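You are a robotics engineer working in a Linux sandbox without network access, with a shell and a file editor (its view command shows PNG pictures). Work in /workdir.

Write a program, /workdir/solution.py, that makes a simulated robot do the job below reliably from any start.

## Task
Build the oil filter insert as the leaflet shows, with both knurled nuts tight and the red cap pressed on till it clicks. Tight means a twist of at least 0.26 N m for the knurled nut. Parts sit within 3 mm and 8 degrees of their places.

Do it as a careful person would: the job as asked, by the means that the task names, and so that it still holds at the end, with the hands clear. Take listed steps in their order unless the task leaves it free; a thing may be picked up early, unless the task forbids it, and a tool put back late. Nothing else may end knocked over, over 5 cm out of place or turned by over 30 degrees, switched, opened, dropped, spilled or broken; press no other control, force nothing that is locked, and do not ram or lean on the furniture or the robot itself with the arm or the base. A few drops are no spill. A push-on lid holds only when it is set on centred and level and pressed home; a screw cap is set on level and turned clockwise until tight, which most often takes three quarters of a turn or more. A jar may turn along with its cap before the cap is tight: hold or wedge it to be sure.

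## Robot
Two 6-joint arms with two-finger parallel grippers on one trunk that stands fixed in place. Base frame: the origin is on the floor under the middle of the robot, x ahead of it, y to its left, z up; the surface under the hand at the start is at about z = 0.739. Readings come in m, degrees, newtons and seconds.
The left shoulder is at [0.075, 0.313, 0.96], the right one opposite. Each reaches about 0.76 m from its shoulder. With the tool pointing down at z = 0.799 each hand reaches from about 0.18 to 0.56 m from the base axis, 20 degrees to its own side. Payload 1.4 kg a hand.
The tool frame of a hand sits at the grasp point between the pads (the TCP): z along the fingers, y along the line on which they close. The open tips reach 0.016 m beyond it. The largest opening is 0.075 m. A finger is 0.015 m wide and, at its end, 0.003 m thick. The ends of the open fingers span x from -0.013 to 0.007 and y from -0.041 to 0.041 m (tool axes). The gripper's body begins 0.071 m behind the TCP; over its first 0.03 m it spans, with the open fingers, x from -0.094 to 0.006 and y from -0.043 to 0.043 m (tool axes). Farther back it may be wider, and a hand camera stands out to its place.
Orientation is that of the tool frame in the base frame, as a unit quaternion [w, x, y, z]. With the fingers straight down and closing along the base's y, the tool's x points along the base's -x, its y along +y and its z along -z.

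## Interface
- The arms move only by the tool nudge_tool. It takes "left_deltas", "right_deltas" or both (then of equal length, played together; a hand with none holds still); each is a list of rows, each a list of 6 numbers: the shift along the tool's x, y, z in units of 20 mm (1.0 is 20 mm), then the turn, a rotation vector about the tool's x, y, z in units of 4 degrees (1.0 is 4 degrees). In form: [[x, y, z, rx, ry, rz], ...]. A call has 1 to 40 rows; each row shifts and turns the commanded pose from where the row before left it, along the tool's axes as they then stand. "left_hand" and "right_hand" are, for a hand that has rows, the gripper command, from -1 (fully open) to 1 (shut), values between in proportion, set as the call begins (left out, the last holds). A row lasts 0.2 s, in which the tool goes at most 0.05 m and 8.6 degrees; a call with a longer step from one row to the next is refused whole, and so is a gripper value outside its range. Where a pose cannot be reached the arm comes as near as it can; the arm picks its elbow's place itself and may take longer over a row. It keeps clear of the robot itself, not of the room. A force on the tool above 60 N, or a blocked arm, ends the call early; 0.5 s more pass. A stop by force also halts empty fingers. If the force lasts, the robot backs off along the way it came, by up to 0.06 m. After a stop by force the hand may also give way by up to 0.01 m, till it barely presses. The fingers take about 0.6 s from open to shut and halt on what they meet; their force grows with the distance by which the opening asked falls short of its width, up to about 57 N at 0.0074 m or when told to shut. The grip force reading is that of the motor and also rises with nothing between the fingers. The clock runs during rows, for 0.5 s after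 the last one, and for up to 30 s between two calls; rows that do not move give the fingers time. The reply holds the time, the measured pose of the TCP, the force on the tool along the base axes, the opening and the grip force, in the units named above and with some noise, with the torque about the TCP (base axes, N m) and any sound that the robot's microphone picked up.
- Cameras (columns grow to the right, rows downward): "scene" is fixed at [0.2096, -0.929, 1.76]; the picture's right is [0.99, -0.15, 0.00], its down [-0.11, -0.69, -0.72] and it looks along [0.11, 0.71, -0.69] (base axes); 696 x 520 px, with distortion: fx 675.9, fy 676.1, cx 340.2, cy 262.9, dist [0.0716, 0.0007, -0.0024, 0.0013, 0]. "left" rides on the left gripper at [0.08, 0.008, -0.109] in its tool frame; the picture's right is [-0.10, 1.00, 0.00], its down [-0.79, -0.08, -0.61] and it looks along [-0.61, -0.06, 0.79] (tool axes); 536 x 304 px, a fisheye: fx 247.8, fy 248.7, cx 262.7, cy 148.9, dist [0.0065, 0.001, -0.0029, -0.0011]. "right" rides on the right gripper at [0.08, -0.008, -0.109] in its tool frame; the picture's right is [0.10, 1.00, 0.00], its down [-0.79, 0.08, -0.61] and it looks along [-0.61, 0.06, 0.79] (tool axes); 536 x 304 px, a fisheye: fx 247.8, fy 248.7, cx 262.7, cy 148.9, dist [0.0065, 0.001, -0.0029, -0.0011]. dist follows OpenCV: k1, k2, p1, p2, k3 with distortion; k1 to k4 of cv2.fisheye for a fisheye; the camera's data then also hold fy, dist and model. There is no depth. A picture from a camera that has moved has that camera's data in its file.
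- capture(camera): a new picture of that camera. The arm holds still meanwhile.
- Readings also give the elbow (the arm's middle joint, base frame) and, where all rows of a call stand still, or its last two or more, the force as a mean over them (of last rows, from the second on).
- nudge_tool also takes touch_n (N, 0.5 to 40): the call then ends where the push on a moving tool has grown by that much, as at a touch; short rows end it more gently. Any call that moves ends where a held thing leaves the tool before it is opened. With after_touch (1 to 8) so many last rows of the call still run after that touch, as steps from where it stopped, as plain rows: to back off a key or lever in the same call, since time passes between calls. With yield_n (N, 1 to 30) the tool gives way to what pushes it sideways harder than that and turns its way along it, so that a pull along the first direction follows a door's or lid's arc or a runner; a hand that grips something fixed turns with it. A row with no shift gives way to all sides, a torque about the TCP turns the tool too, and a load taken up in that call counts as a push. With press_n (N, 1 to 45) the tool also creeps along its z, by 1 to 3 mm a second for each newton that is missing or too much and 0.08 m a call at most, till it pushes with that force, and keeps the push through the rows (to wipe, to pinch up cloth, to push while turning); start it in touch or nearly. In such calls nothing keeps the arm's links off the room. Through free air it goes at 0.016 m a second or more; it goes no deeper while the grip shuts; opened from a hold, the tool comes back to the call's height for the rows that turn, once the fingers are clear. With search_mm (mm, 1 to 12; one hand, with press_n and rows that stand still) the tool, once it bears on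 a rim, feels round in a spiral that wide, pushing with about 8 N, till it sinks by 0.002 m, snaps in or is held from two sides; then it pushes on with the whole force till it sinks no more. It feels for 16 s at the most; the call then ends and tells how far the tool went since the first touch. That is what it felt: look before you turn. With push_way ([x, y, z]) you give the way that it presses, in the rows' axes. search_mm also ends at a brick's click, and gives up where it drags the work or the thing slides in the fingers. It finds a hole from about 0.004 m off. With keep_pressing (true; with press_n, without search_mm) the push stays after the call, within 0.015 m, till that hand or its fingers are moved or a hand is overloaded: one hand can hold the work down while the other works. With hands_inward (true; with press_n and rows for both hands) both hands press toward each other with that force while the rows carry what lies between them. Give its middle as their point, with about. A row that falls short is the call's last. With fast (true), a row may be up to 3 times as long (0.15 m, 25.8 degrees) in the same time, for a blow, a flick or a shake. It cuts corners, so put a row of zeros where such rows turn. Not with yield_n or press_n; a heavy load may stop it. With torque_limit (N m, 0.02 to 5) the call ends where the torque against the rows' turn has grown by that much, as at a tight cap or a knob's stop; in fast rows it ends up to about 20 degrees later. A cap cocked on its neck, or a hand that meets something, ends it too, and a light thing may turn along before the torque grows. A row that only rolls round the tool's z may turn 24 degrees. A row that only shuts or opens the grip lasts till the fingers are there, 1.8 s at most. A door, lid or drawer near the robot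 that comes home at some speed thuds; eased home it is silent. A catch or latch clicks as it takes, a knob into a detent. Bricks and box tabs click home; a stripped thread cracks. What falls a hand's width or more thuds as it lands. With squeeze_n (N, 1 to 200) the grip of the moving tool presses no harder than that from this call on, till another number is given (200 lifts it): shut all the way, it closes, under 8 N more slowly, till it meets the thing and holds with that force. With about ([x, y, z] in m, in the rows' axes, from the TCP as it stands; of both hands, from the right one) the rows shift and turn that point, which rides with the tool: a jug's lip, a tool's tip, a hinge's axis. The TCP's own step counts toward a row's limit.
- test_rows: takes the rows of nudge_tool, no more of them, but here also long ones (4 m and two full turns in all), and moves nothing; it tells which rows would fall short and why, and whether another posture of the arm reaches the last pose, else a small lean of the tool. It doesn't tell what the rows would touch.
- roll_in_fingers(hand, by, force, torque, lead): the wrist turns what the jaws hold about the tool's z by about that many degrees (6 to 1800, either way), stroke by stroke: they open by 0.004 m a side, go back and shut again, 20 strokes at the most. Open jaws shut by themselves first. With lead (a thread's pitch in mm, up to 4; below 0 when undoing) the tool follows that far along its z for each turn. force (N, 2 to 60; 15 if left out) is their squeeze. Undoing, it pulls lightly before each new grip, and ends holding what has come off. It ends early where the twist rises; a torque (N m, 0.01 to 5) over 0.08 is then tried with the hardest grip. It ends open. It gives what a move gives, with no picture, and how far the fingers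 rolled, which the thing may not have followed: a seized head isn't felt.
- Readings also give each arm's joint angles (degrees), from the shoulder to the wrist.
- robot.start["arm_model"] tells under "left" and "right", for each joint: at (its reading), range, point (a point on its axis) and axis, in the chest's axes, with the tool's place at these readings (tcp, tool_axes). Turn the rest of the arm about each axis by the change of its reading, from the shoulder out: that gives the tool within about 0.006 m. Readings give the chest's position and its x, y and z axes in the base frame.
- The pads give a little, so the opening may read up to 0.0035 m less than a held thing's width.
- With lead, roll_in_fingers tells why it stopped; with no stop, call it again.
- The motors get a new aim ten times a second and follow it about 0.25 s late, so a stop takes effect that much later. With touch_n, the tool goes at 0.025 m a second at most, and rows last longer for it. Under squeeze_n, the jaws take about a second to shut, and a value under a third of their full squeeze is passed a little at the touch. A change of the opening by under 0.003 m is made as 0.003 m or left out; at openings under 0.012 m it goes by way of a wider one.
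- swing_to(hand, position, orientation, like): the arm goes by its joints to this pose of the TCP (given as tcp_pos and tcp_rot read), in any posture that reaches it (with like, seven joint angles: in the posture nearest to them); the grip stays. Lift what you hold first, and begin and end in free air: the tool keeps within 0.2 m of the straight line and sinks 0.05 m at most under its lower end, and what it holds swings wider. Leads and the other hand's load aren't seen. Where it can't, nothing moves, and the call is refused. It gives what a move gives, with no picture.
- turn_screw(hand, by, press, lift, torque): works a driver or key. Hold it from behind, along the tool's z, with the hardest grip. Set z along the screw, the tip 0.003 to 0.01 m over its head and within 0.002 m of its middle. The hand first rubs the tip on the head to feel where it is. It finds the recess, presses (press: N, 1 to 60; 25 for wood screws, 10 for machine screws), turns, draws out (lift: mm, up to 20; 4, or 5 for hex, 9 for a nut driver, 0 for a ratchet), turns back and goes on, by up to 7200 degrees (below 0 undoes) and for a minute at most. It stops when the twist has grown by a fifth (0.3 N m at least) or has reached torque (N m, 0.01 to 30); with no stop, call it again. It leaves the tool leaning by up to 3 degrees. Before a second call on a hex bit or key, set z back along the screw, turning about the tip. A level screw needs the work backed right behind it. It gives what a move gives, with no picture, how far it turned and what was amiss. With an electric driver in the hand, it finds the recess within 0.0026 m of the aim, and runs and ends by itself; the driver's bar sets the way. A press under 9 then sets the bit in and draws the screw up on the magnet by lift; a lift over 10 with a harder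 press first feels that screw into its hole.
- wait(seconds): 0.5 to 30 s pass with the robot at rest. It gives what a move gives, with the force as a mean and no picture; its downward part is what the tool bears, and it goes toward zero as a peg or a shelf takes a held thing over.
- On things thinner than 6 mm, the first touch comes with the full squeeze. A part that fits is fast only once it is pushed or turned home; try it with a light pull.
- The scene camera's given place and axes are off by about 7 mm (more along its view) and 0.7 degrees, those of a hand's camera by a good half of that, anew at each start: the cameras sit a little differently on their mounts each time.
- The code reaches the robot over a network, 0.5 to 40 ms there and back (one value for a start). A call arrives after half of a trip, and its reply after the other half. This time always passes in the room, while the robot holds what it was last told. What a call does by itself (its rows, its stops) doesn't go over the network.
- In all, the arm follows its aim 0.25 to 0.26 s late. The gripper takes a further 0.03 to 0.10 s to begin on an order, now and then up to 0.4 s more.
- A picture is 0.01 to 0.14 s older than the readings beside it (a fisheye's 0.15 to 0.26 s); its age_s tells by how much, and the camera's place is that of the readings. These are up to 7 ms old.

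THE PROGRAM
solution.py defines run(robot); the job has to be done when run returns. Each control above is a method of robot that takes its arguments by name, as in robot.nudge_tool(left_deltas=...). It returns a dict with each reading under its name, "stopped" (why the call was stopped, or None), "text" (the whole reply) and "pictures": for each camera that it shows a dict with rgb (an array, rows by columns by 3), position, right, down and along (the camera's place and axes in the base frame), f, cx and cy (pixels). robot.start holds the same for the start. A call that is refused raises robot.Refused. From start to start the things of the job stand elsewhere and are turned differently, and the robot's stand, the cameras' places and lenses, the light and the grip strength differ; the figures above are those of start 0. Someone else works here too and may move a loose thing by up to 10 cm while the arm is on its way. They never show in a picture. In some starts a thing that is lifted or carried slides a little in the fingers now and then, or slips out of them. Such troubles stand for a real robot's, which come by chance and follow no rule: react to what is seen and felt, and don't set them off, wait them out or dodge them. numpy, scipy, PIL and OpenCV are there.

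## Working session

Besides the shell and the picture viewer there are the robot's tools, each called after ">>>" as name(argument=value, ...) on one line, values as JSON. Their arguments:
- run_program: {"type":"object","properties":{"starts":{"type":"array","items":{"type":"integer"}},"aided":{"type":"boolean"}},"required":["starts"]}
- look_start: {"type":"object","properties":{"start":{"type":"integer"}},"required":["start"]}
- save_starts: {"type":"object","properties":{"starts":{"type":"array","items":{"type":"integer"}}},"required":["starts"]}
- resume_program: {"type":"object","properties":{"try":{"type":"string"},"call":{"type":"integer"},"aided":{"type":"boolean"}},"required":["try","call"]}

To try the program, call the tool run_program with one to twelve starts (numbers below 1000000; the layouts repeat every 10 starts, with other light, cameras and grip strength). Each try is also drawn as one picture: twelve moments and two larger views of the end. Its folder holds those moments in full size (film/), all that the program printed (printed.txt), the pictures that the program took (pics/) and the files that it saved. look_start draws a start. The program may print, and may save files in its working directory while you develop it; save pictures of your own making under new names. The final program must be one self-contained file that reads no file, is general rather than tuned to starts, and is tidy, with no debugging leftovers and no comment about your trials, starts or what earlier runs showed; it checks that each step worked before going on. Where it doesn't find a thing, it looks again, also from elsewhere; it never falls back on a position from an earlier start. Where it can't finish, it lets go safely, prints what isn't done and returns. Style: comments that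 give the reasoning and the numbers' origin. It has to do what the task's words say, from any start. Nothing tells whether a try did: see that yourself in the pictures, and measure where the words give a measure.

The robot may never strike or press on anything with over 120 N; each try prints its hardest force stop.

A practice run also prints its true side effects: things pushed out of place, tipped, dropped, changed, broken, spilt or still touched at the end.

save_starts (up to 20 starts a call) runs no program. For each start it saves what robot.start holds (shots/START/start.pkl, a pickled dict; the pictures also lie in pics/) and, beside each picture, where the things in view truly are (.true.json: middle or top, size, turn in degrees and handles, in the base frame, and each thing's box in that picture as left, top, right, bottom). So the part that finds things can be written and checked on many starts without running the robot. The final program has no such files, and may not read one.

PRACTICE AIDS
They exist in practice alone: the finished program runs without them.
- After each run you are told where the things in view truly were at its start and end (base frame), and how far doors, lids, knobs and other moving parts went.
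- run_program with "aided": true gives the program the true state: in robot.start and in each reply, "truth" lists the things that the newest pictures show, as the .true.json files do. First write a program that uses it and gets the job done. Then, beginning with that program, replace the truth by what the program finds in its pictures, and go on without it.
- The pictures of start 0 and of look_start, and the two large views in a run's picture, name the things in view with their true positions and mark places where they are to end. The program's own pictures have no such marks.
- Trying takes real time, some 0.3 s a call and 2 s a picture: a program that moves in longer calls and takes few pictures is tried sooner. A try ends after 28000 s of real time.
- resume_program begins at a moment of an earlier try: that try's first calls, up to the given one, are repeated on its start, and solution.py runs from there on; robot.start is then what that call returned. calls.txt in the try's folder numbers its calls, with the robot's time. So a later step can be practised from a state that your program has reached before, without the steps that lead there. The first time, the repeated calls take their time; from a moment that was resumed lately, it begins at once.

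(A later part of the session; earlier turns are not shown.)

```bash
cd /workdir && sed -n 180,196p src/b_vision.py; cat src/d_*.py src/e_*.py src/f_*.py
```

```text
    return poses[total.argmax()] if count else T, total.max() / max(count, 1)


class Fit:
    """Lays an outline on the edges in the views, starting at the pose start.

    outline_of(view, T) gives the visible outline; prior is the inverse covariance (6 x 6) of the
    pose about expected. Afterwards T is the pose, support the share of the outline that has an
    edge within a pixel, and H and g are the normal equations of the pictures alone at T.
    """
    PIXEL = 0.45  # neighbouring points err together, so this is about twice their scatter

    def __init__(self, views, outline_of, expected, prior, start=None, windows=(5, 3, 2, 1.5, 1.5)):
        self.T = expected if start is None else start
        self.H, self.g, self.support, self.count = np.zeros((6, 6)), np.zeros(6), 0.0, 0
        for window in windows:
            rows = []


# ---------------------------------------------------------------- the hand
# Tool frame, mm. The spans are those of the robot's description; the fingers' taper, the
# camera's stalk and the motor were measured in pictures of one hand taken by the other.

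OPEN = 75 * MM
FINGER = np.array([  # corners of one finger: x, thickness from the pad outward, z
    [4, 0, 16], [-3, -0.6, 16], [4, 2, 16], [-3, 2, 16], [7, 0, 8], [7, 3, 8], [7, 23, -54],
    [7, 23, -66], [7, 3, -66], [-90, 3, -66], [-90, 23, -66], [-90, 3, -60], [-90, 23, -60]]) * MM
FINGERTIP = np.array([4, 0, 16]) * MM  # the edge with which the shut, leaning hand touches a level top
BODY = grid([-94, 7], [-43, 43], [-60, -125]) * MM
FINGER_EDGES = np.array([  # the edges of a finger that the hand's camera sees against the room
    [[7, 2.4, 11], [7, 5.9, -8]], [[7, 6.6, -14], [7, 15.1, -34]], [[-8, -0.6, 9], [-52, 2.6, -36]]]) * MM


def hand_blockers(width, camera):
    """Fingers and body as convex pieces (rows of plane equations) in the camera's frame."""
    pieces = [(FINGER + EY * width / 2) * [1, side, 1] for side in (-1, 1)] + [BODY]
    planes = [ConvexHull(apply(inv(camera), corners)).equations for corners in pieces]
    return [np.unique(p.round(6), axis=0) - [0, 0, 0, 0.5 * MM] for p in planes]


def finger_outline(width):
    edges = []
    for side in (-1, 1):
        for (a, b), out in zip(FINGER_EDGES, (1, 1, -1)):
            a, b = ((p + EY * width / 2) * [1, side, 1] for p in (a, b))
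            edges.append(line_edge(a, b, EY * side * out, 1, 1.5 * MM))
    return np.vstack(edges)


# For clearance the hand is a set of balls: rows of x, y, z and radius.
FINGER_BALLS = np.vstack([  # z, thickness there, and the x of both edges
    ball_row([front - t / 2, t / 2, z], [back + t / 2, t / 2, z], t / 2, count)
    for z, t, front, back, count in [
        (14.5, 3, 5, -4, 2), (9, 3.2, 7, -9, 3), (2, 4.4, 7, -16, 4), (-6, 5.8, 7, -24, 5),
        (-15, 7.5, 7, -33, 5), (-25, 11, 7, -43, 5), (-36, 16, 7, -56, 5), (-52, 23, 7, -95, 7)]]) * MM
BODY_BALLS = np.vstack(
    [ball_row([1, -38, z], [1, 38, z], 6, 7) for z in (-70, -95)]                    # the rail's edges
    + [ball_row([x, -28, -84], [x, 28, -84], 18, 3) for x in (-15, -46, -78)]        # the rail
    + [ball_row([-44, 0, -120], [-44, 0, -170], 38, 3),                              # the motors
       ball_row([0, 0, -122], [66, 0, -122], 10, 6),                                 # the stalk
       ball_row([88, -9, -120], [88, 9, -120], 17, 3)]) * MM                         # the camera


def hand_balls(width):
    finger = FINGER_BALLS + [0, width / 2, 0, 0]
    return np.vstack([finger, finger * [1, -1, 1, 1], BODY_BALLS])

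# ---------------------------------------------------------------- calibration

class ArmModel:
    """Where an arm's tool and camera truly are in the world, given its joint readings.

    Unknown are the arm's stand (6), the zero of each joint (6), the camera's place on the tool (6)
    and the sag of the pitch joints (3). They are fitted to sightings of the base and the fingers.
    """
    SPREAD = np.r_[[60 * MM] * 2, 12 * MM, [0.5 * DEG] * 2, 6 * DEG, [3 * DEG] * 6,
                   [5 * MM] * 3, [0.6 * DEG] * 3, [1.5 * DEG] * 3]
    PLAY = 0.07 * DEG  # what stays unexplained at each joint, from one posture to the next

    def __init__(self, stand, mount):
        self.given_stand, self.given_mount = stand, mount
        self.x, self.sightings, self.fingers = np.zeros(21), [], []
        self.trim, self.trim_at = np.zeros(6), np.zeros(6)
        self.solve()

    def bend(self, q):
        """True joint angles less their readings. The trim only holds near where it was seen."""
        bend = self.x[6:12] + self.trim * np.exp(-((q - self.trim_at) ** 2).sum(-1, keepdims=True)
                                                 / (12 * DEG) ** 2)
        bend[..., 1:4] += self.x[18:] * sag_levers(q)
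        return bend

    def links(self, q):
        T, points, axes = chain(q + self.bend(q))
        return self.stand @ T, apply(self.stand, points), axes @ self.stand[:3, :3].T

    def tool(self, q):
        return self.links(q)[0]

    def camera(self, q):
        return self.tool(q) @ self.mount

    def joints(self, T):
        """The readings at which the tool is at T, and the room that the joints then have."""
        true = joints_for(inv(self.stand) @ T)
        q = true - self.bend(true - self.x[6:12])
        return q, np.minimum(joint_room(q), (true[..., 2] - STRETCHED) / 3)

    def rates(self, q):
        """How the base would seem to move with each unknown (6 x 21), and the covariance of
        that motion which comes from the joints' play."""
        T, points, axes = self.links(q)
        joints = motion_per_joint(points, axes, 0)
        frames = ((np.eye(3), self.stand[:3, 3]), (T[:3, :3], point(T, self.mount[:3, 3])))
        stand, mount = (np.c_[np.vstack([R, 0 * R]), motion_per_joint(at, R.T, 0)] for R, at in frames)
        J = np.c_[stand, joints, mount, joints[:, 1:4] * sag_levers(q)]
        return J, joints @ joints.T * self.PLAY ** 2

    def base_belief(self, q):
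        J, play = self.rates(q)
        return np.linalg.inv(J @ self.covariance @ J.T + 2 * play + np.eye(6) * 1e-8)

    def news(self, q):
        """How much a sighting of the base from q would tell."""
        J, play = self.rates(q)
        play += np.eye(6) * 1e-7
        return np.linalg.slogdet(J @ self.covariance @ J.T + play)[1] - np.linalg.slogdet(play)[1]

    def add_base(self, q, camera, fit):
        self.sightings.append((q, inv(camera) @ fit.T, fit.H, fit.g))
        self.solve()

    def add_fingers(self, camera, fit):
        self.fingers.append((inv(camera) @ fit.T, fit.H, fit.g))
        self.solve()

    def solve(self):
        self.trim = np.zeros(6)
        for _ in range(3):
            self.stand = moved(self.given_stand, self.x[:6])
            self.mount = moved(self.given_mount, self.x[12:18])
            A = np.diag(self.SPREAD ** -2)
            b = A @ self.x
            for seen, H, g in self.fingers:
                J = np.c_[np.zeros((6, 12)), np.eye(6), np.zeros((6, 3))]
                J[:3, 15:18] = np.cross(np.eye(3), -self.mount[:3, 3]).T
                soft = np.linalg.inv(np.eye(6) + H @ FINGER_DOUBT)
                A += J.T @ soft @ H @ J
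                b += J.T @ soft @ (H @ offset(self.mount @ seen, np.eye(4)) + g)
            for q, seen, H, g in self.sightings:
                J, play = self.rates(q)
                soft = np.linalg.inv(np.eye(6) + H @ play)
                pull = soft @ (H @ offset(self.camera(q) @ seen, np.eye(4)) + g)
                A += J.T @ soft @ H @ J
                b += J.T @ pull
            self.covariance = np.linalg.inv(A)
            self.x = self.x - self.covariance @ b
        if self.sightings:
            self.trim, self.trim_at = -self.PLAY ** 2 * J[:, 6:12].T @ pull, q


FINGER_DOUBT = np.diag(np.r_[0.3 * MM, 0.2 * MM, 0.7 * MM, [0.25 * DEG] * 3] ** 2)


def coarse_base(view, reach):
    """The base's rough pose, at most reach from the world's origin, by its nine dark holes."""
    holes = np.c_[np.vstack([SOCKETS, [0, 0]]), np.full(9, DISC_TOP)]
    radii = np.array([0, 1, 1, 1, 1]) * np.r_[[12.5] * 8, 20][:, None] * MM
    spots = holes[:, None] + radii[..., None] * ring(1.0, 4)[[0, 0, 1, 2, 3]]
    side = np.arange(-reach, reach + MM, 3 * MM)
    shifts = grid(side, side, [0.0])
    grey = cv2.GaussianBlur(view.light.mean(2), (0, 0), 1.2) + DARKNESS
    best = (-np.inf, None)
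    for yaw, nearer in itertools.product(np.arange(-15, 16, 5) * DEG, (-0.08, 0, 0.08)):
        T = upright(nearer * view.eye, yaw)
        light = sample(grey, view.pixels(apply(T, spots) + shifts[:, None, None]))
        score = np.clip(1 - light[..., 0] / np.sort(light[..., 1:])[..., 1], -0.5, 1).mean(1)
        if score.max() > best[0]:
            best = (score.max(), shifted(T, shifts[score.argmax()]))
    return best[1]

# ---------------------------------------------------------------- one arm

class Arm:
    """Moves one arm in the world. Postures q are joint readings, with the right arm's signs."""
    ROW_SHIFT, ROW_TURN = 28 * MM, 6 * DEG  # well inside a row's limits of 50 mm and 8.6 degrees
    # Friction lets a motor trail its aim by up to SLACK, and its gears let the link trail the
    # motor by up to LASH. Both were measured by moving the joints to and fro.
    SLACK = np.array([0.12, 0.3, 0.2, 0.17, 0.17, 0.15]) * DEG
    LASH = np.array([0.115, 0, 0, 0, 0.07, 0.04]) * DEG
    STIFFNESS = np.array([80, 80, 80, 10, 10, 10])  # N m per radian, from torque against deflection
    REST = 3  # still rows at the end of a move; with fewer the arm is still swinging when read

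    def __init__(self, robot, name, world):
        self.robot, self.name, self.side = robot, name, 1 if name == "left" else -1
        self.foot = np.array(robot.start["chest position"]) + [0.06, 0.3 * self.side, 0]
        self.lash, self.opening = np.zeros(6), OPEN
        self.load = 0.0  # the upward force on the held thing, or with the fingertips, that the aim allows for
        self.heard = ""
        self.read(robot.start)
        self.forget_aim()
        self.first_picture = robot.start["pictures"][name]
        mount = inv(self.read_pose) @ given_pose(self.first_picture)
        self.model = ArmModel(pose(self.foot - world), mount)
        self.held, self.grip = None, None  # the thing in the fingers, and its pose in the tool's frame

    def read(self, reply):
        """Takes in a reply. Joint angles and tool pose are both rounded, so they are merged."""
        self.reply = reply
        self.width = reply[self.name + "_width"]
        self.heard += reply.get("heard") or ""
        w, *xyz = reply[self.name + "_tcp_rot"]
        self.read_pose = pose(reply[self.name + "_tcp_pos"], Rotation.from_quat([*xyz, w]).as_matrix())
        q = np.delete(reply[self.name + "_joint angles"], 2) * DEG
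        if self.side > 0:
            q = q * [-1, 1, 1, 1, -1, -1] + [0, 0, 0, 0, np.pi, 0]
        T, points, axes = chain(q)
        J = motion_per_joint(points, axes, T[:3, 3])
        rounding = np.diag(np.r_[[0.1 * MM] * 3, [0.04 * DEG] * 3] ** 2) / (0.035 * DEG) ** 2
        self.motors = q + J.T @ np.linalg.solve(J @ J.T + rounding, offset(self.read_pose, shifted(T, self.foot)))

    @property
    def q(self):
        return self.motors - self.lash

    @property
    def lead(self):
        return self.slack + self.lash

    @property
    def tool(self):
        return self.model.tool(self.q)

    @property
    def carried(self):
        return self.tool @ self.grip

    def send(self, postures, opening=None, **options):
        """One row for each posture. Tells whether a torque limit ended the move."""
        if opening is not None:
            self.opening = opening
            options[self.name + "_hand"] = float(np.clip(1 - 2 * opening / OPEN, -1, 1))
        for first in range(0, len(postures), 40):
            part = np.vstack([self.aim, postures[first:first + 40]])
            T = chain(part)[0]
            steps = inv(T[:-1]) @ T[1:]
            rows = np.c_[steps[:, :3, 3] / (20 * MM), rot_log(steps[:, :3, :3]) / (4 * DEG)]
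            options[self.name + "_deltas"] = rows.round(5).tolist()
            before = self.motors
            try:
                self.read(self.robot.nudge_tool(**options))
            except self.robot.Refused as refusal:
                raise Trouble(f"the {self.name} arm refused a move: {refusal}") from refusal
            self.take_up(part, before)
            stopped = self.reply["stopped"]
            if stopped:
                self.forget_aim()
            self.check_hold()
            if stopped and "torque_limit" not in options:
                raise Trouble(f"the {self.name} arm was {stopped}")
            if stopped:
                return True
        return False

    def check_hold(self):
        if self.held and self.width < 6 * MM:
            name, self.held, self.load = self.held.shape.name, None, 0.0
            raise Trouble(f"the {name} slipped out of the fingers")

    def take_up(self, aims, before):
        """Keeps track of slack and lash along a path of aims, which moved the motors from before."""
        path = []
        for aim in aims[1:]:
            self.aim, self.slack = aim, np.clip(self.slack + aim - self.aim, -self.SLACK, self.SLACK)
            path.append(aim - self.slack)
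        for step in np.diff([before, *(path - path[-1] + self.motors)], axis=0):
            self.lash = np.clip(self.lash + step, -self.LASH, self.LASH)

    def forget_aim(self):
        """After a stop, the robot aims at where the arm is."""
        self.aim, (self.slack, self.droop) = self.motors, np.zeros((2, 6))
        self.load = max(self.load, 0.0)

    def strain(self, q):
        """How far the soft joints give way to the load at the posture q."""
        T, points, axes = self.model.links(q)
        at = point(T @ self.grip, self.held.shape.height / 2 * EZ) if self.held else point(T, FINGERTIP)
        return motion_per_joint(points, axes, at)[2] * self.load / self.STIFFNESS

    @property
    def meant(self):
        """The posture that the aim stands for; droop is by how much the arm misses it."""
        return self.aim - self.lead - self.strain(self.q)

    @property
    def target(self):
        """Where the tool would be if nothing but the load acted on it."""
        return self.model.tool(self.meant - self.droop)

    def bear(self, load, step=1.0):
        """Takes up a load by step newtons a row, without moving. A load below 0 presses down."""
        rows, unloaded = int(abs(load - self.load) / step) + 2, self.aim - self.strain(self.q)
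        self.load = load
        ramp = list(np.linspace(self.aim, unloaded + self.strain(self.q), rows))
        return self.send(ramp[1:] + ramp[-1:] * self.REST)

    def rest(self, rows=1, **options):
        return self.send([self.aim] * rows, **options)

    def rows_to(self, a, b):
        """Postures from a to b that start and end gently."""
        T = chain(np.linspace(a, b, 9))[0]
        steps = inv(T[:-1]) @ T[1:]
        count = 8 * max(norm(steps[:, :3, 3], axis=1).max() / self.ROW_SHIFT,
                        norm(rot_log(steps[:, :3, :3]), axis=1).max() / self.ROW_TURN)
        speed = np.r_[0.3, 0.7, np.ones(int(count)), 0.7, 0.3]
        return list(a + np.outer(np.cumsum(speed) / speed.sum(), b - a))

    def follow(self, corners, **options):
        """Goes through free air by way of these postures."""
        corners = [self.aim, *(q + self.strain(q) for q in corners)]
        rows = [q for a, b in zip(corners, corners[1:]) for q in self.rows_to(a, b)]
        self.send(rows + rows[-1:] * self.REST, **options)
        if abs(self.q - self.meant).max() > 4 * DEG:
            self.forget_aim()
            raise Trouble(f"the {self.name} arm fell short")
        # The robot's own aim is not told, and rounding lets this copy of it drift.
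        self.aim = self.aim + (0.1 if self.held else 0.4) * (self.q - self.meant)
        self.droop = self.meant - self.q

    def line(self, T, start, step):
        """Poses along the straight line from the pose start to T."""
        d = offset(T, start)
        count = int(max(norm(d[:3]) / step, norm(d[3:]) / self.ROW_TURN) + 0.999) or 1
        return [moved(start, d * k / count) for k in range(1, count + 1)]

    def trace(self, poses, **options):
        """Takes the tool through the poses, one a row, with the aim leading by the dead band."""
        q, room = self.model.joints(np.array([self.target, *poses]))
        if room[1:].min() < min(room[0], 0) - 1 * DEG:
            raise Trouble(f"the {self.name} arm does not reach there")
        rows, lead, most = [], self.lead, self.SLACK + self.LASH
        for posture, step in zip(q[1:], np.diff(q, axis=0)):
            lead = np.clip(lead + 8 * step, -most, most)
            rows.append(self.meant + posture - q[0] + lead + self.strain(posture))
        return self.send(rows + rows[-1:] * self.REST, **options)

    def glide(self, T, step=8 * MM, **options):
        """Goes along a straight line to T, by at most step a row."""
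        return self.trace(self.line(T, self.target, step), **options)

    def approach(self, T, legs, back=None):
        """Glides to T through free air. Every call ends half a millimetre off at random, so the
        droop is averaged over stops at these distances (mm) before T; going back would add slack."""
        back = unit(self.target[:3, 3] - T[:3, 3]) if back is None else back
        for count, left in enumerate((*legs, 0)):
            self.glide(shifted(T, back * left * MM))
            self.droop = self.droop + (self.meant - self.q - self.droop) / (1.4 + 0.5 * count)

    def view(self, picture):
        return View(picture, self.model.camera(self.q), hand_blockers(self.width, self.model.mount))

    def look(self):
        """A new picture. It is a quarter of a second old, so the arm first stands that long."""
        self.read(self.robot.wait(seconds=0.5))
        self.check_hold()
        return self.view(self.robot.capture(camera=self.name)["pictures"][self.name])

    def balls(self, q, width, loaded=True):
        """The hand, the arm's links and the held thing as balls in the world, for each posture."""
        T, points, _ = self.model.links(q)
        own = hand_balls(width)
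        if self.held and loaded:
            load = self.held.shape.balls
            own = np.vstack([own, np.c_[apply(self.grip, load[:, :3]), load[:, 3]]])
        centres = np.concatenate([apply(T, own[:, :3]), LINK_BALLS @ points[..., 1:5, :]], -2)
        return centres, np.r_[own[:, 3], [45 * MM] * len(LINK_BALLS)]


# Balls on the links, as blends of shoulder, elbow, wrist and the hand's hub.
LINK_BALLS = np.vstack([np.linspace([0.4, 0.6, 0, 0], [0, 1, 0, 0], 2),
                        np.linspace([0, 0.8, 0.2, 0], [0, 0, 1, 0], 5), [0, 0, 0.5, 0.5]])
```

```bash
cd /workdir && cat src/g_*.py src/h_*.py src/i_*.py
```

```text
# ---------------------------------------------------------------- clearance and routes

def post_gaps(centres, radii, posts):
    """The least gap between each set of balls (sets x balls x 3) and each post, up to 4 cm."""
    gaps = np.full((len(centres), len(posts)), 40 * MM)
    x, y, z = np.moveaxis(centres.astype(np.float32), -1, 0)
    reach = (radii + 40 * MM).astype(np.float32)
    for k, (px, py, yaw, length, width, radius, top) in enumerate(posts.tolist()):
        size = reach + (radius + np.hypot(length, width))
        i, j = np.nonzero((z - reach < top) & (abs(x - px) < size) & (abs(y - py) < size))
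        if len(i):
            dx, dy, up = x[i, j] - px, y[i, j] - py, z[i, j] - top
            u = abs(dx * np.cos(yaw) + dy * np.sin(yaw)) - length
            v = abs(dy * np.cos(yaw) - dx * np.sin(yaw)) - width
            out = corner_gap(u, v) - radius
            np.minimum.at(gaps[:, k], i, corner_gap(out, up) - radii[j])
    return gaps


def corner_gap(u, v):
    return np.hypot(np.maximum(u, 0), np.maximum(v, 0)) + np.minimum(np.maximum(u, v), 0)


class Space:
    """The room that an arm has among the posts and beside the other arm."""
    APART = 30 * MM  # the robot stops short of its own limbs at about half of this

    def __init__(self, arm, posts, other=None, loaded=True):
        self.arm, self.posts, self.other, self.loaded = arm, posts, other, loaded
        self.others = None
        if other:
            centres, radii = other.balls(other.q, other.width)
            self.others = centres[radii > 7 * MM], radii[radii > 7 * MM] + self.APART

    def beside(self, thing):
        return Space(self.arm, np.vstack([self.posts, thing.shape.posts(thing.T)]), self.other, False)

    def gaps(self, q, width):
        """For each posture: the gap to each post, under the fingers, under the rest, to the other arm."""
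        centres, radii = self.arm.balls(q, width, self.loaded)
        under = centres[..., 2] - radii
        fingers = 2 * len(FINGER_BALLS)
        apart = np.full(len(q), 40 * MM)
        if self.others:
            big = radii > 7 * MM
            between = cdist(centres[:, big].reshape(-1, 3), self.others[0]) - self.others[1]
            apart = (between.min(1).reshape(len(q), -1) - radii[big]).min(1)
        return np.c_[post_gaps(centres, radii, self.posts), under[:, :fingers].min(1),
                     under[:, fingers:].min(1), apart]

    def clearance(self, q, width):
        return self.gaps(np.atleast_2d(q), width).min(1)

    def route(self, goal, width, rng):
        """Corner postures of a short clear way to goal, as wide as can be had, or None.

        Near its two ends the way may be as tight as these ends are."""
        ends = np.array([self.arm.q, goal])
        tight = self.clearance(ends, width) - 2 * MM

        def advance(a, b):
            """How much of the straight leg from a to b is clear (0 to 1)."""
            leg = np.linspace(a, b, int(stride(a, b) / (8 * MM)) + 3)[1:]
            wanted = np.minimum((tight + 0.1 * stride(leg[:, None], ends)).min(1), margin * MM)
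            return np.logical_and.accumulate(self.clearance(leg, width) >= wanted).mean()

        for count, margin in ((30, 22), (100, 14), (250, 9), (700, 5)):
            way = joined_trees(ends, self.cloud(ends, count, rng), advance)
            if way:
                return shortened(shortened(way[::-1], advance)[::-1], advance)[1:]
        return None

    def cloud(self, ends, count, rng):
        """Postures straight above and behind the two ends, and count more about the way between."""
        poses = [shifted(T, (up * EZ - back * unit(T[:3, 2] * [1, 1, 0])) * MM)
                 for back, up in grid([0, 30, 90], [170, 100, 45]) for T in self.arm.model.tool(ends)]
        T = self.arm.model.tool(ends[0] + np.outer(rng.uniform(-0.3, 1.3, count).clip(0, 1), ends[1] - ends[0]))
        size = rng.uniform(0.3, 1, (count, 1))
        shift = rng.uniform([-0.16, -0.1, -0.03], [0.05, 0.1, 0.25], (count, 3)) * size
        swing = Rotation.from_rotvec(rng.normal([0, -0.2, 0], [0.2, 0.3, 0.4], (count, 3)) * size)
        q, room = self.arm.model.joints(np.vstack([poses, pose(T[:, :3, 3] + shift, swing.as_matrix() @ T[:, :3, :3])]))
        return q[room > 1 * DEG]


def stride(a, b):
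    """About how far the hand goes between two postures."""
    return norm((a - b) * [0.55, 0.5, 0.45, 0.28, 0.22, 0.14], axis=-1)


def joined_trees(ends, cloud, advance):
    """Grows a tree of clear legs from each end, by turns toward the cloud and toward each other."""
    def grow(tree, target):
        branch = tree[np.argmin(stride(np.array([branch[-1] for branch in tree]), target))]
        share = advance(branch[-1], target)
        if share > 0:
            branch = branch + [branch[-1] + (target - branch[-1]) * (1 if share == 1 else 0.8 * share)]
            tree.append(branch)
        return branch, share == 1

    trees = [[[end]] for end in ends]
    for target, side in itertools.product([ends[1], *cloud], (0, 1)):
        branch, _ = grow(trees[side], target)
        other, met = grow(trees[1 - side], branch[-1])
        if met:
            return (branch + other[-2::-1])[::1 - 2 * side]
    return None


def shortened(way, advance):
    """The way with each corner put as far along it as a clear leg reaches."""
    marks = [way[0]] + [q for a, b in zip(way, way[1:]) for q in np.linspace(a, b, int(stride(a, b) / 0.06) + 2)[1:]]
    kept = [0]
    while kept[-1] < len(marks) - 1:
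        at = kept[-1]
        kept.append(next((k for k in range(len(marks) - 1, at + 1, -1) if advance(marks[at], marks[k]) == 1), at + 1))
    return [marks[k] for k in kept]


# ---------------------------------------------------------------- the bench as the robot knows it

WORK_AREA = ((-0.25, -0.46), (0.22, 0.495))  # the part of the bench that belongs to this job
SEEN = 0.42  # a thing that is there shows 0.6 to 0.9 of its outline, and chance edges up to 0.3


def level_shifts(most):
    side = np.arange(-most, most + 1e-6, 0.5 * MM)
    return grid(side, side, [0.0])


class Bench:
    """Both arms, what they have found on the bench, and the ways of looking at it."""
    FIRST_GUESS = np.array([0.53, 0.07, 0.737])  # the middle of the bench's work area, in the robot's frame
    # Until the bench has been looked over, the hands stay short of its back and above all of it:
    # the tallest part in its rack is 0.167 high.
    UNSEEN = np.vstack([post((0, 0), 2.0, 0.2), post((0.6, 0), 0, 0.5, (0.5, 2))])

    def __init__(self, robot):
        self.rng = np.random.default_rng(0)
        self.arms = [Arm(robot, name, self.FIRST_GUESS) for name in ("left", "right")]
        self.fixed = [Thing(BASE, np.eye(4)), Thing(BASE_FOOT, np.eye(4))]
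        self.fixed += [Thing(ROD, upright([*place, DISC_TOP])) for place in ROD_PLACES]
        # A seat on the base or a slot in a rack is filled when it is among the things.
        self.seats = [Thing(shape, upright([*place, foot * MM]), depth * MM, mouth * MM)
                      for shape, places, foot, depth, mouth in STEPS for place in places]
        self.things, self.slots, self.views = list(self.fixed), [], []
        self.fences = self.UNSEEN

    def other(self, arm):
        return self.arms[arm is self.arms[0]]

    def posts(self, arm, without=()):
        stand = arm.model.stand
        # The robot's own platform is 0.24 x 0.84 m and ends 0.067 m under the shoulders.
        platform = post(point(stand, [-0.02, -0.3 * arm.side, 0]), 20 * MM, stand[2, 3] - 0.05,
                        (0.12, 0.42), yaw_of(stand))
        return np.vstack([platform, self.fences] + [t.shape.posts(t.T) for t in self.standing(without)])

    def standing(self, without=()):
        return [t for t in self.things if t not in without and all(t is not arm.held for arm in self.arms)]

    def space(self, arm, without=()):
        return Space(arm, self.posts(arm, without), self.other(arm))

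    def go(self, arm, goal, opening=None):
        """Takes the arm to a posture. The fingers change to opening at whichever end has room."""
        space = self.space(arm)
        early = opening if opening and space.clearance(arm.q, opening) > 10 * MM else None
        corners = space.route(goal, early or arm.width, self.rng)
        if corners is None:
            raise Trouble(f"the {arm.name} arm finds no clear way")
        arm.follow(corners, opening=early)
        if opening != early:
            arm.rest(3, opening=opening)

    def outlooks(self, arm, low, high, count=4000):
        """Postures with the tool between the corners low and high, turned in many ways."""
        place = self.rng.uniform(low, high, (count, 3))
        away = place - arm.model.stand[:3, 3]
        swing, lean, roll = self.rng.uniform([-60, 0, -50], [60, 65, 50], (count, 3)).T * DEG
        R = attitude(np.arctan2(away[:, 1], away[:, 0]) + swing, lean) @ turn(2, roll)
        q, room = arm.model.joints(pose(place, R))
        return q[room > 4 * DEG]

    def roomy(self, arm, q):
        return q[self.space(arm).clearance(q, OPEN) > 20 * MM]

    def in_sight(self, arm, q, points, border=12):
        """Which points the hand's camera would have in its picture at each posture, and from how far."""
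        lens = View(arm.first_picture, np.eye(4), hand_blockers(arm.width, arm.model.mount))
        seen = apply(inv(arm.model.camera(q)), points)
        sight = lens.framed(lens.pixels(seen), border)
        sight[sight] = lens.sees(seen[sight])
        return sight, norm(seen, axis=-1)

    def columns(self, without=()):
        """All that can hide something from a camera."""
        held = [Thing(arm.held.shape, arm.carried) for arm in self.arms if arm.held and arm.held not in without]
        return np.vstack([t.shape.columns(shifted(t.T, -2 * MM * EZ), MM) for t in self.standing(without) + held])

    def sight_base(self, arm, view):
        """Improves the arm's model, and with it the view's pose, where the view shows the base."""
        prior, columns = arm.model.base_belief(arm.q), self.columns()
        doubt = np.sqrt(np.diag(np.linalg.inv(prior)))[:3].max()
        start = coarse_base(view, min(3 * doubt + 6 * MM, 0.15)) if doubt > 2 * MM else np.eye(4)
        fit = Fit([view], lambda v, T: BASE.outline(v, T, carry_columns(T, columns)), np.eye(4), prior, start,
                  (7, 5, 3, 2, 1.5, 1.5) if doubt > 2 * MM else (3, 2, 1.5, 1.5))
        if fit.count < 60 or fit.support < 0.6:
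            return False
        arm.model.add_base(arm.q, view.T, fit)
        view.T = arm.model.camera(arm.q)
        return True

    def sight_fingers(self, arm, views):
        """The fingers in the hand's own pictures tell how its camera sits."""
        own = [View(view.picture, arm.model.mount) for view in views]
        outline = lambda view, T: carried(T, finger_outline(arm.width))
        side = np.arange(-12, 13) * MM
        start, _ = best_pose(own[:3], outline, np.eye(4), pose(grid(side, side, side[::2])))
        fit = Fit(own, outline, np.eye(4), belief(6 * MM, 0.6 * DEG), start)
        if fit.support < 0.5:
            raise Trouble(f"the {arm.name} camera does not show the fingers")
        arm.model.add_fingers(arm.model.mount, fit)

    def calibrate(self, arm, wanted=9):
        """Looks at the base from the postures that tell the most about the arm."""
        views = []
        for _ in range(3 * wanted):
            # Until the base has been seen, its place is in doubt by a hand's width.
            rim = ring(80 * MM, 8, DISC_TOP) * (1 if views else [1.6, 2, 1])
            q = self.outlooks(arm, [-0.3, -0.35, 0.23], [0.06, 0.35, 0.36], 20000)
            eye = arm.model.camera(q)[:, :3, 3] - DISC_TOP * EZ
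            q = q[(norm(eye, axis=1) < 0.43) & (eye[:, 2] > 0.58 * norm(eye, axis=1))]
            q = self.roomy(arm, q[np.argsort(-self.in_sight(arm, q, rim)[0].sum(1))[:80]])
            q = q[:50 if views else 1]
            gain = [arm.model.news(posture) - stride(posture, arm.q) for posture in q]
            self.go(arm, q[np.argmax(gain)])
            view = arm.look()
            if self.sight_base(arm, view):
                views.append((arm.q, view))
            if len(views) == wanted:
                break
        else:
            raise Trouble(f"the {arm.name} camera does not find the base")
        self.sight_fingers(arm, [view for _, view in views])
        for q, view in views:
            view.T = arm.model.camera(q)
            self.views.append(view)

    def survey(self, arm, spots, times=2, most=8):
        """Takes pictures until each of the spots has been seen that many times from near by."""
        seen = np.zeros(len(spots))
        for view in self.views:
            seen += view.sees(spots, self.columns()) & (norm(spots - view.eye, axis=1) < 0.45)
        low, high = spots[:, 1].min() - 0.1, spots[:, 1].max() + 0.1
        q = self.roomy(arm, self.outlooks(arm, [-0.32, low, 0.23], [0.08, high, 0.34]))
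        sight, far = self.in_sight(arm, q, spots)
        sight &= (far < 0.45) & (arm.model.camera(q)[:, 2:3, 3] - spots[:, 2] > 0.55 * far)
        eyes = arm.model.camera(q)[:, :3, 3]
        for _ in range(most):
            gain = sight @ np.maximum(times - seen, 0) ** 2
            if gain.max() < 0.02 * len(spots):
                break
            best = np.argmax(gain * (1 - 0.3 * stride(q, arm.q)))
            self.go(arm, q[best])
            view = arm.look()
            self.sight_base(arm, view)
            self.views.append(view)
            seen += sight[best] & view.sees(spots, self.columns())
            sight[norm(eyes - eyes[best], axis=1) < 60 * MM] = False

    def locate(self, thing, views, shifts, spread):
        """Fits a thing that is where it was noted, or at one of the shifts, give or take spread."""
        shape, columns = thing.shape, self.columns([thing])
        outline = lambda view, T: shape.outline(view, T, columns)
        views = sorted(views, key=lambda view: -len(outline(view, thing.T)) / norm(view.eye - thing.middle) ** 2)[:4]
        start, _ = best_pose(views, outline, thing.T, shifted(thing.T, shifts))
        swing = 5 * DEG if shape.period or abs(thing.T[2, 2]) < 0.9 else 1e-4
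        return Fit(views, outline, start, belief(spread, [2e-3, 2e-3, swing]), windows=(3, 2, 1.5, 1.5))

    def lacking(self, shape):
        return KIT[shape] - sum(thing.shape is shape for thing in self.things)

    def find(self, shape, zone=WORK_AREA):
        """Adds to the things those lacking of this shape that stand upright in the zone."""
        columns = self.columns()
        face = shape.edges[abs(shape.edges[:, 2] - shape.face) < MM]
        yaws = np.arange(0, shape.period + 1e-6, 1.25 * MM / norm(face[:, :2], axis=1).max())
        on_bench = belief([3 * MM, 3 * MM, 0.3 * MM], [1e-4, 1e-4, 3 * DEG if shape.period else 1e-4])
        for T in Chart(self.views, *zone, shape.face, columns).matches(face, yaws, KIT[shape] + 4, shape.paint):
            near = [view for view in self.views if norm(view.eye - T[:3, 3]) < 0.48]
            fit = Fit(near, lambda v, T: shape.outline(v, T, columns), T, on_bench, windows=(3, 2, 1.5))
            others = np.vstack([t.shape.posts(t.T) for t in self.standing()])
            free = post_gaps(fit.T[None, None, :3, 3], np.array([shape.radius]), others).min() > -3 * MM
            if self.lacking(shape) and free and fit.support > 0.5 and shape.tint(near, fit.T, columns) > 0.55:
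                self.things.append(Thing(shape, fit.T))

    def check_seats(self, step):
        """Notes which seats are filled, up to those of the step's shape. What is under a part that
        is there cannot have left; a part that sits too high counts as a loose one."""
        self.things = self.fixed + [seat for seat in self.seats if seat in self.things or seat.shape is step]
        there = []
        for seat in self.things[:len(self.fixed) - 1:-1]:
            if any(norm((other.place - seat.place)[:2]) < other.shape.radius for other in there):
                continue
            fit = self.locate(seat, self.views, np.outer(np.arange(-9 * MM, seat.depth, MM), EZ), MM)
            note('seat ' + seat.shape.name[:4], offset(fit.T, seat.T), int(fit.support * 100))
            high = fit.T[2, 3] - seat.place[2]
            if fit.support > SEEN and high < 4 * MM:
                there.append(seat)
                continue
            self.things.remove(seat)
            if fit.support > SEEN:
                self.things.append(Thing(seat.shape, fit.T, seat.depth - high))

    def check_slots(self):
        self.slots = [Thing(shape, rack.T @ pose(np.array(place) * MM), depth * MM)
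                      for rack in self.things for shape, place, depth in STOWAGE.get(rack.shape, ())]
        likely = [slot for slot in self.slots if self.lacking(slot.shape)]
        self.things += likely
        for slot in likely:
            fit = self.locate(slot, self.views, level_shifts(2 * MM), MM)
            note('slot ' + slot.shape.name[:4], offset(fit.T, slot.T), int(fit.support * 100))
            if fit.support < SEEN:
                self.things.remove(slot)

    def find_leaflet(self):
        """The leaflet is 0.42 m wide and leans back by 25 degrees or more: a flight of steps covers it."""
        foot = line_edge(-0.21 * EY, 0.21 * EY, EX)
        T = Chart(self.views, (0.04, -0.45), (0.3, 0.45), 0, self.columns()).matches(
            foot, np.arange(-25, 25, 0.4) * DEG, 1)[0]
        steps = [post(point(T, [0.2 + 0.02 * k, 0, 0]), 0, 0.043 * (k + 1), (0.2, 0.215), yaw_of(T)) for k in range(7)]
        # Left and right of the work area lie the things of other jobs, the taller ones toward the back.
        (_, right), (_, left) = WORK_AREA
        self.fences = np.vstack(steps + [post((x, y), 0, top, (0.25, 0.3))
                                         for y in (right - 0.28, left + 0.31) for x, top in ((0, 0.04), (0.31, 0.15))])

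    def take_stock(self, step):
        """Notes anew all that the views show: on the base, in the racks and loose on the bench."""
        self.check_seats(step)
        self.find(RACK)
        self.find(HOLDER)
        self.check_slots()
        for shape in (PLATE, GEAR, BUSH, NUT, CAP):
            if self.lacking(shape):
                self.find(shape)
        if step is None:
            self.find_leaflet()

    def look_around(self, step=None):
        """Looks over the whole work area, and again from elsewhere while something is lacking."""
        for times in (2, 4):
            for arm in self.arms:
                self.stand_aside(self.other(arm))
                self.survey(arm, grid(np.arange(-0.24, 0.17, 0.04), np.arange(0, 0.5, 0.04) * arm.side, [0.015]), times)
            self.take_stock(step)
            if not any(self.lacking(shape) for shape in KIT):
                break
        self.views = []

    def stand_aside(self, arm):
        place = arm.model.stand[:3, 3] * [1, 1, 0] + [0.27, 0.17 * arm.side, 0.3]
        goal = arm.model.joints(pose(place, attitude(30 * DEG * arm.side, 25 * DEG)))[0]
        if abs(goal - arm.q).max() > 3 * DEG:
            self.go(arm, goal)

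    def get_ready(self):
        for arm in self.arms:
            place = arm.tool[:3, 3]
            arm.glide(pose([*place[:2], max(place[2], 0.26)], attitude(0, 12 * DEG)), 20 * MM, opening=OPEN)
        for arm in self.arms:
            self.stand_aside(arm)
        for arm in self.arms:
            self.calibrate(arm)
            if arm is self.arms[0]:
                other = self.other(arm)
                other.model.given_stand = pose(point(arm.model.stand, other.foot - arm.foot))
                other.model.solve()
            self.stand_aside(arm)


# ---------------------------------------------------------------- choosing grasps
# A grasp is given by the height along the part, the lean from its axis, and the spin about it.

LEANS, SPINS = np.arange(-175, 181, 5) * DEG, np.arange(48) * 7.5 * DEG
WIDE, NARROW = 6.5 * MM, 4 * MM  # gap between each open finger and the part: on taking, on letting go
FREE = 8 * MM  # how far above what it sat in a part begins and ends its way


def grasp_poses(shape):
    """Tool poses in the part's frame (holds x leans x spins)."""
    poses, along, beside = [], np.cos(LEANS), abs(np.sin(LEANS))
    for hold in shape.holds:
        # Near its top, a part is taken by the middle of the finger's tip; lower down, by the whole
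        # pad. From the side, the tips end short of the bench on which it may lie.
        beyond = np.where(beside > 0.85, np.minimum(shape.width_at(hold) / 2 - (2 + 2 * abs(along)) * MM, 8 * MM),
                          8 * MM if hold > shape.height - 16 * MM else 14 * MM)
        tip = beyond * abs(along) + 5 * MM * beside + 2.5 * MM
        height = np.where(along > 0, np.maximum(hold, shape.floor + tip), np.minimum(hold, shape.height - tip))
        back = pose(MM * EX + np.outer(beyond - FINGERTIP[2], EZ))
        poses.append(pose(height[:, None, None] * EZ, attitude(SPINS, LEANS[:, None])) @ back[:, None])
    return np.array(poses)


def discomfort(gaps, room):
    """0 with 6 mm to spare all round and 10 degrees at each joint; about 1 for each that is used up."""
    cost = (np.clip(1 - gaps / (6 * MM), 0, None) ** 2).sum(-1) + np.clip(1 - room / (10 * DEG), 0, None) ** 2
    return np.where((gaps.min(-1) > 0.5 * MM) & (room > 0), cost, np.inf)


def rate_poses(space, tools, rise, opening, leeway=0.0):
    """The cost of each tool pose, from which the tool also has to go straight up by rise."""
    cost = np.full(tools.shape[:-2], np.inf)
    fit = tools[..., 2, 2] < -np.cos(68 * DEG)
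    q, room = space.arm.model.joints(tools[fit])
    room = np.minimum(room, space.arm.model.joints(shifted(tools[fit], rise * EZ))[1])
    fit[fit] = room > 0
    if fit.any():
        q = q[room > 0]
        # The wrist is calibrated best about its middle.
        twist = 0.04 * ((q[:, 4] - np.pi / 2) ** 2 + q[:, 5] ** 2)
        cost[fit] = discomfort(space.gaps(q, opening) + leeway, room[room > 0]) + twist
    return cost


def rate_grasps(space, thing, gap):
    """The cost of each grasp on a thing where it is, or where it is to go."""
    shape = thing.shape
    space = space.beside(thing)
    return np.array([rate_poses(space, thing.T @ tools, thing.depth + FREE, shape.width_at(hold) + 2 * gap)
                     for hold, tools in zip(shape.holds, grasp_poses(shape))])


def best_grasp(shape, taking, leaving):
    """The cost and the index of the grasp that suits both taking and leaving a part best."""
    alike = round(2 * np.pi / shape.period) if shape.period else len(SPINS)
    leaving = np.tile(leaving.reshape(*leaving.shape[:2], alike, -1).min(2), alike)
    # A steep hand sees the part's foot and hardly sags. A low hold gives that foot a short
    # lever, and leaves a part that slides some length to slide on.
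    holds = shape.holds[:, None, None]
    cost = taking + leaving + (LEANS[:, None] - 15 * DEG) ** 2 + 4 * holds + 0.2 * (holds > shape.height - 20 * MM)
    return cost.min(), np.unravel_index(cost.argmin(), cost.shape)


def way_out(space, T, opening):
    """A pose straight behind or above T at which the open fingers are well clear of everything."""
    start = space.clearance(space.arm.model.joints(T)[0], opening)[0]
    lengths, options = np.arange(5, 101, 5) * MM, []
    for up, back in ((1, 0), (1, 1), (0, 1), (-0.4, 1)):
        poses = shifted(T, lengths[:, None] * unit(up * EZ - back * T[:3, 2]))
        q, room = space.arm.model.joints(poses)
        gaps = space.clearance(q, opening)
        open_way = np.logical_and.accumulate((room > 0) & (gaps > min(start, 4 * MM) - MM))
        merit = np.minimum(gaps, 15 * MM) - 0.1 * abs(lengths - 45 * MM) + 0.01 * np.minimum(room, 5 * DEG)
        options += zip(merit[open_way], poses[open_way])
    if not options:
        raise Trouble("the hand has no way out")
    return max(options, key=lambda option: option[0])[1]
```

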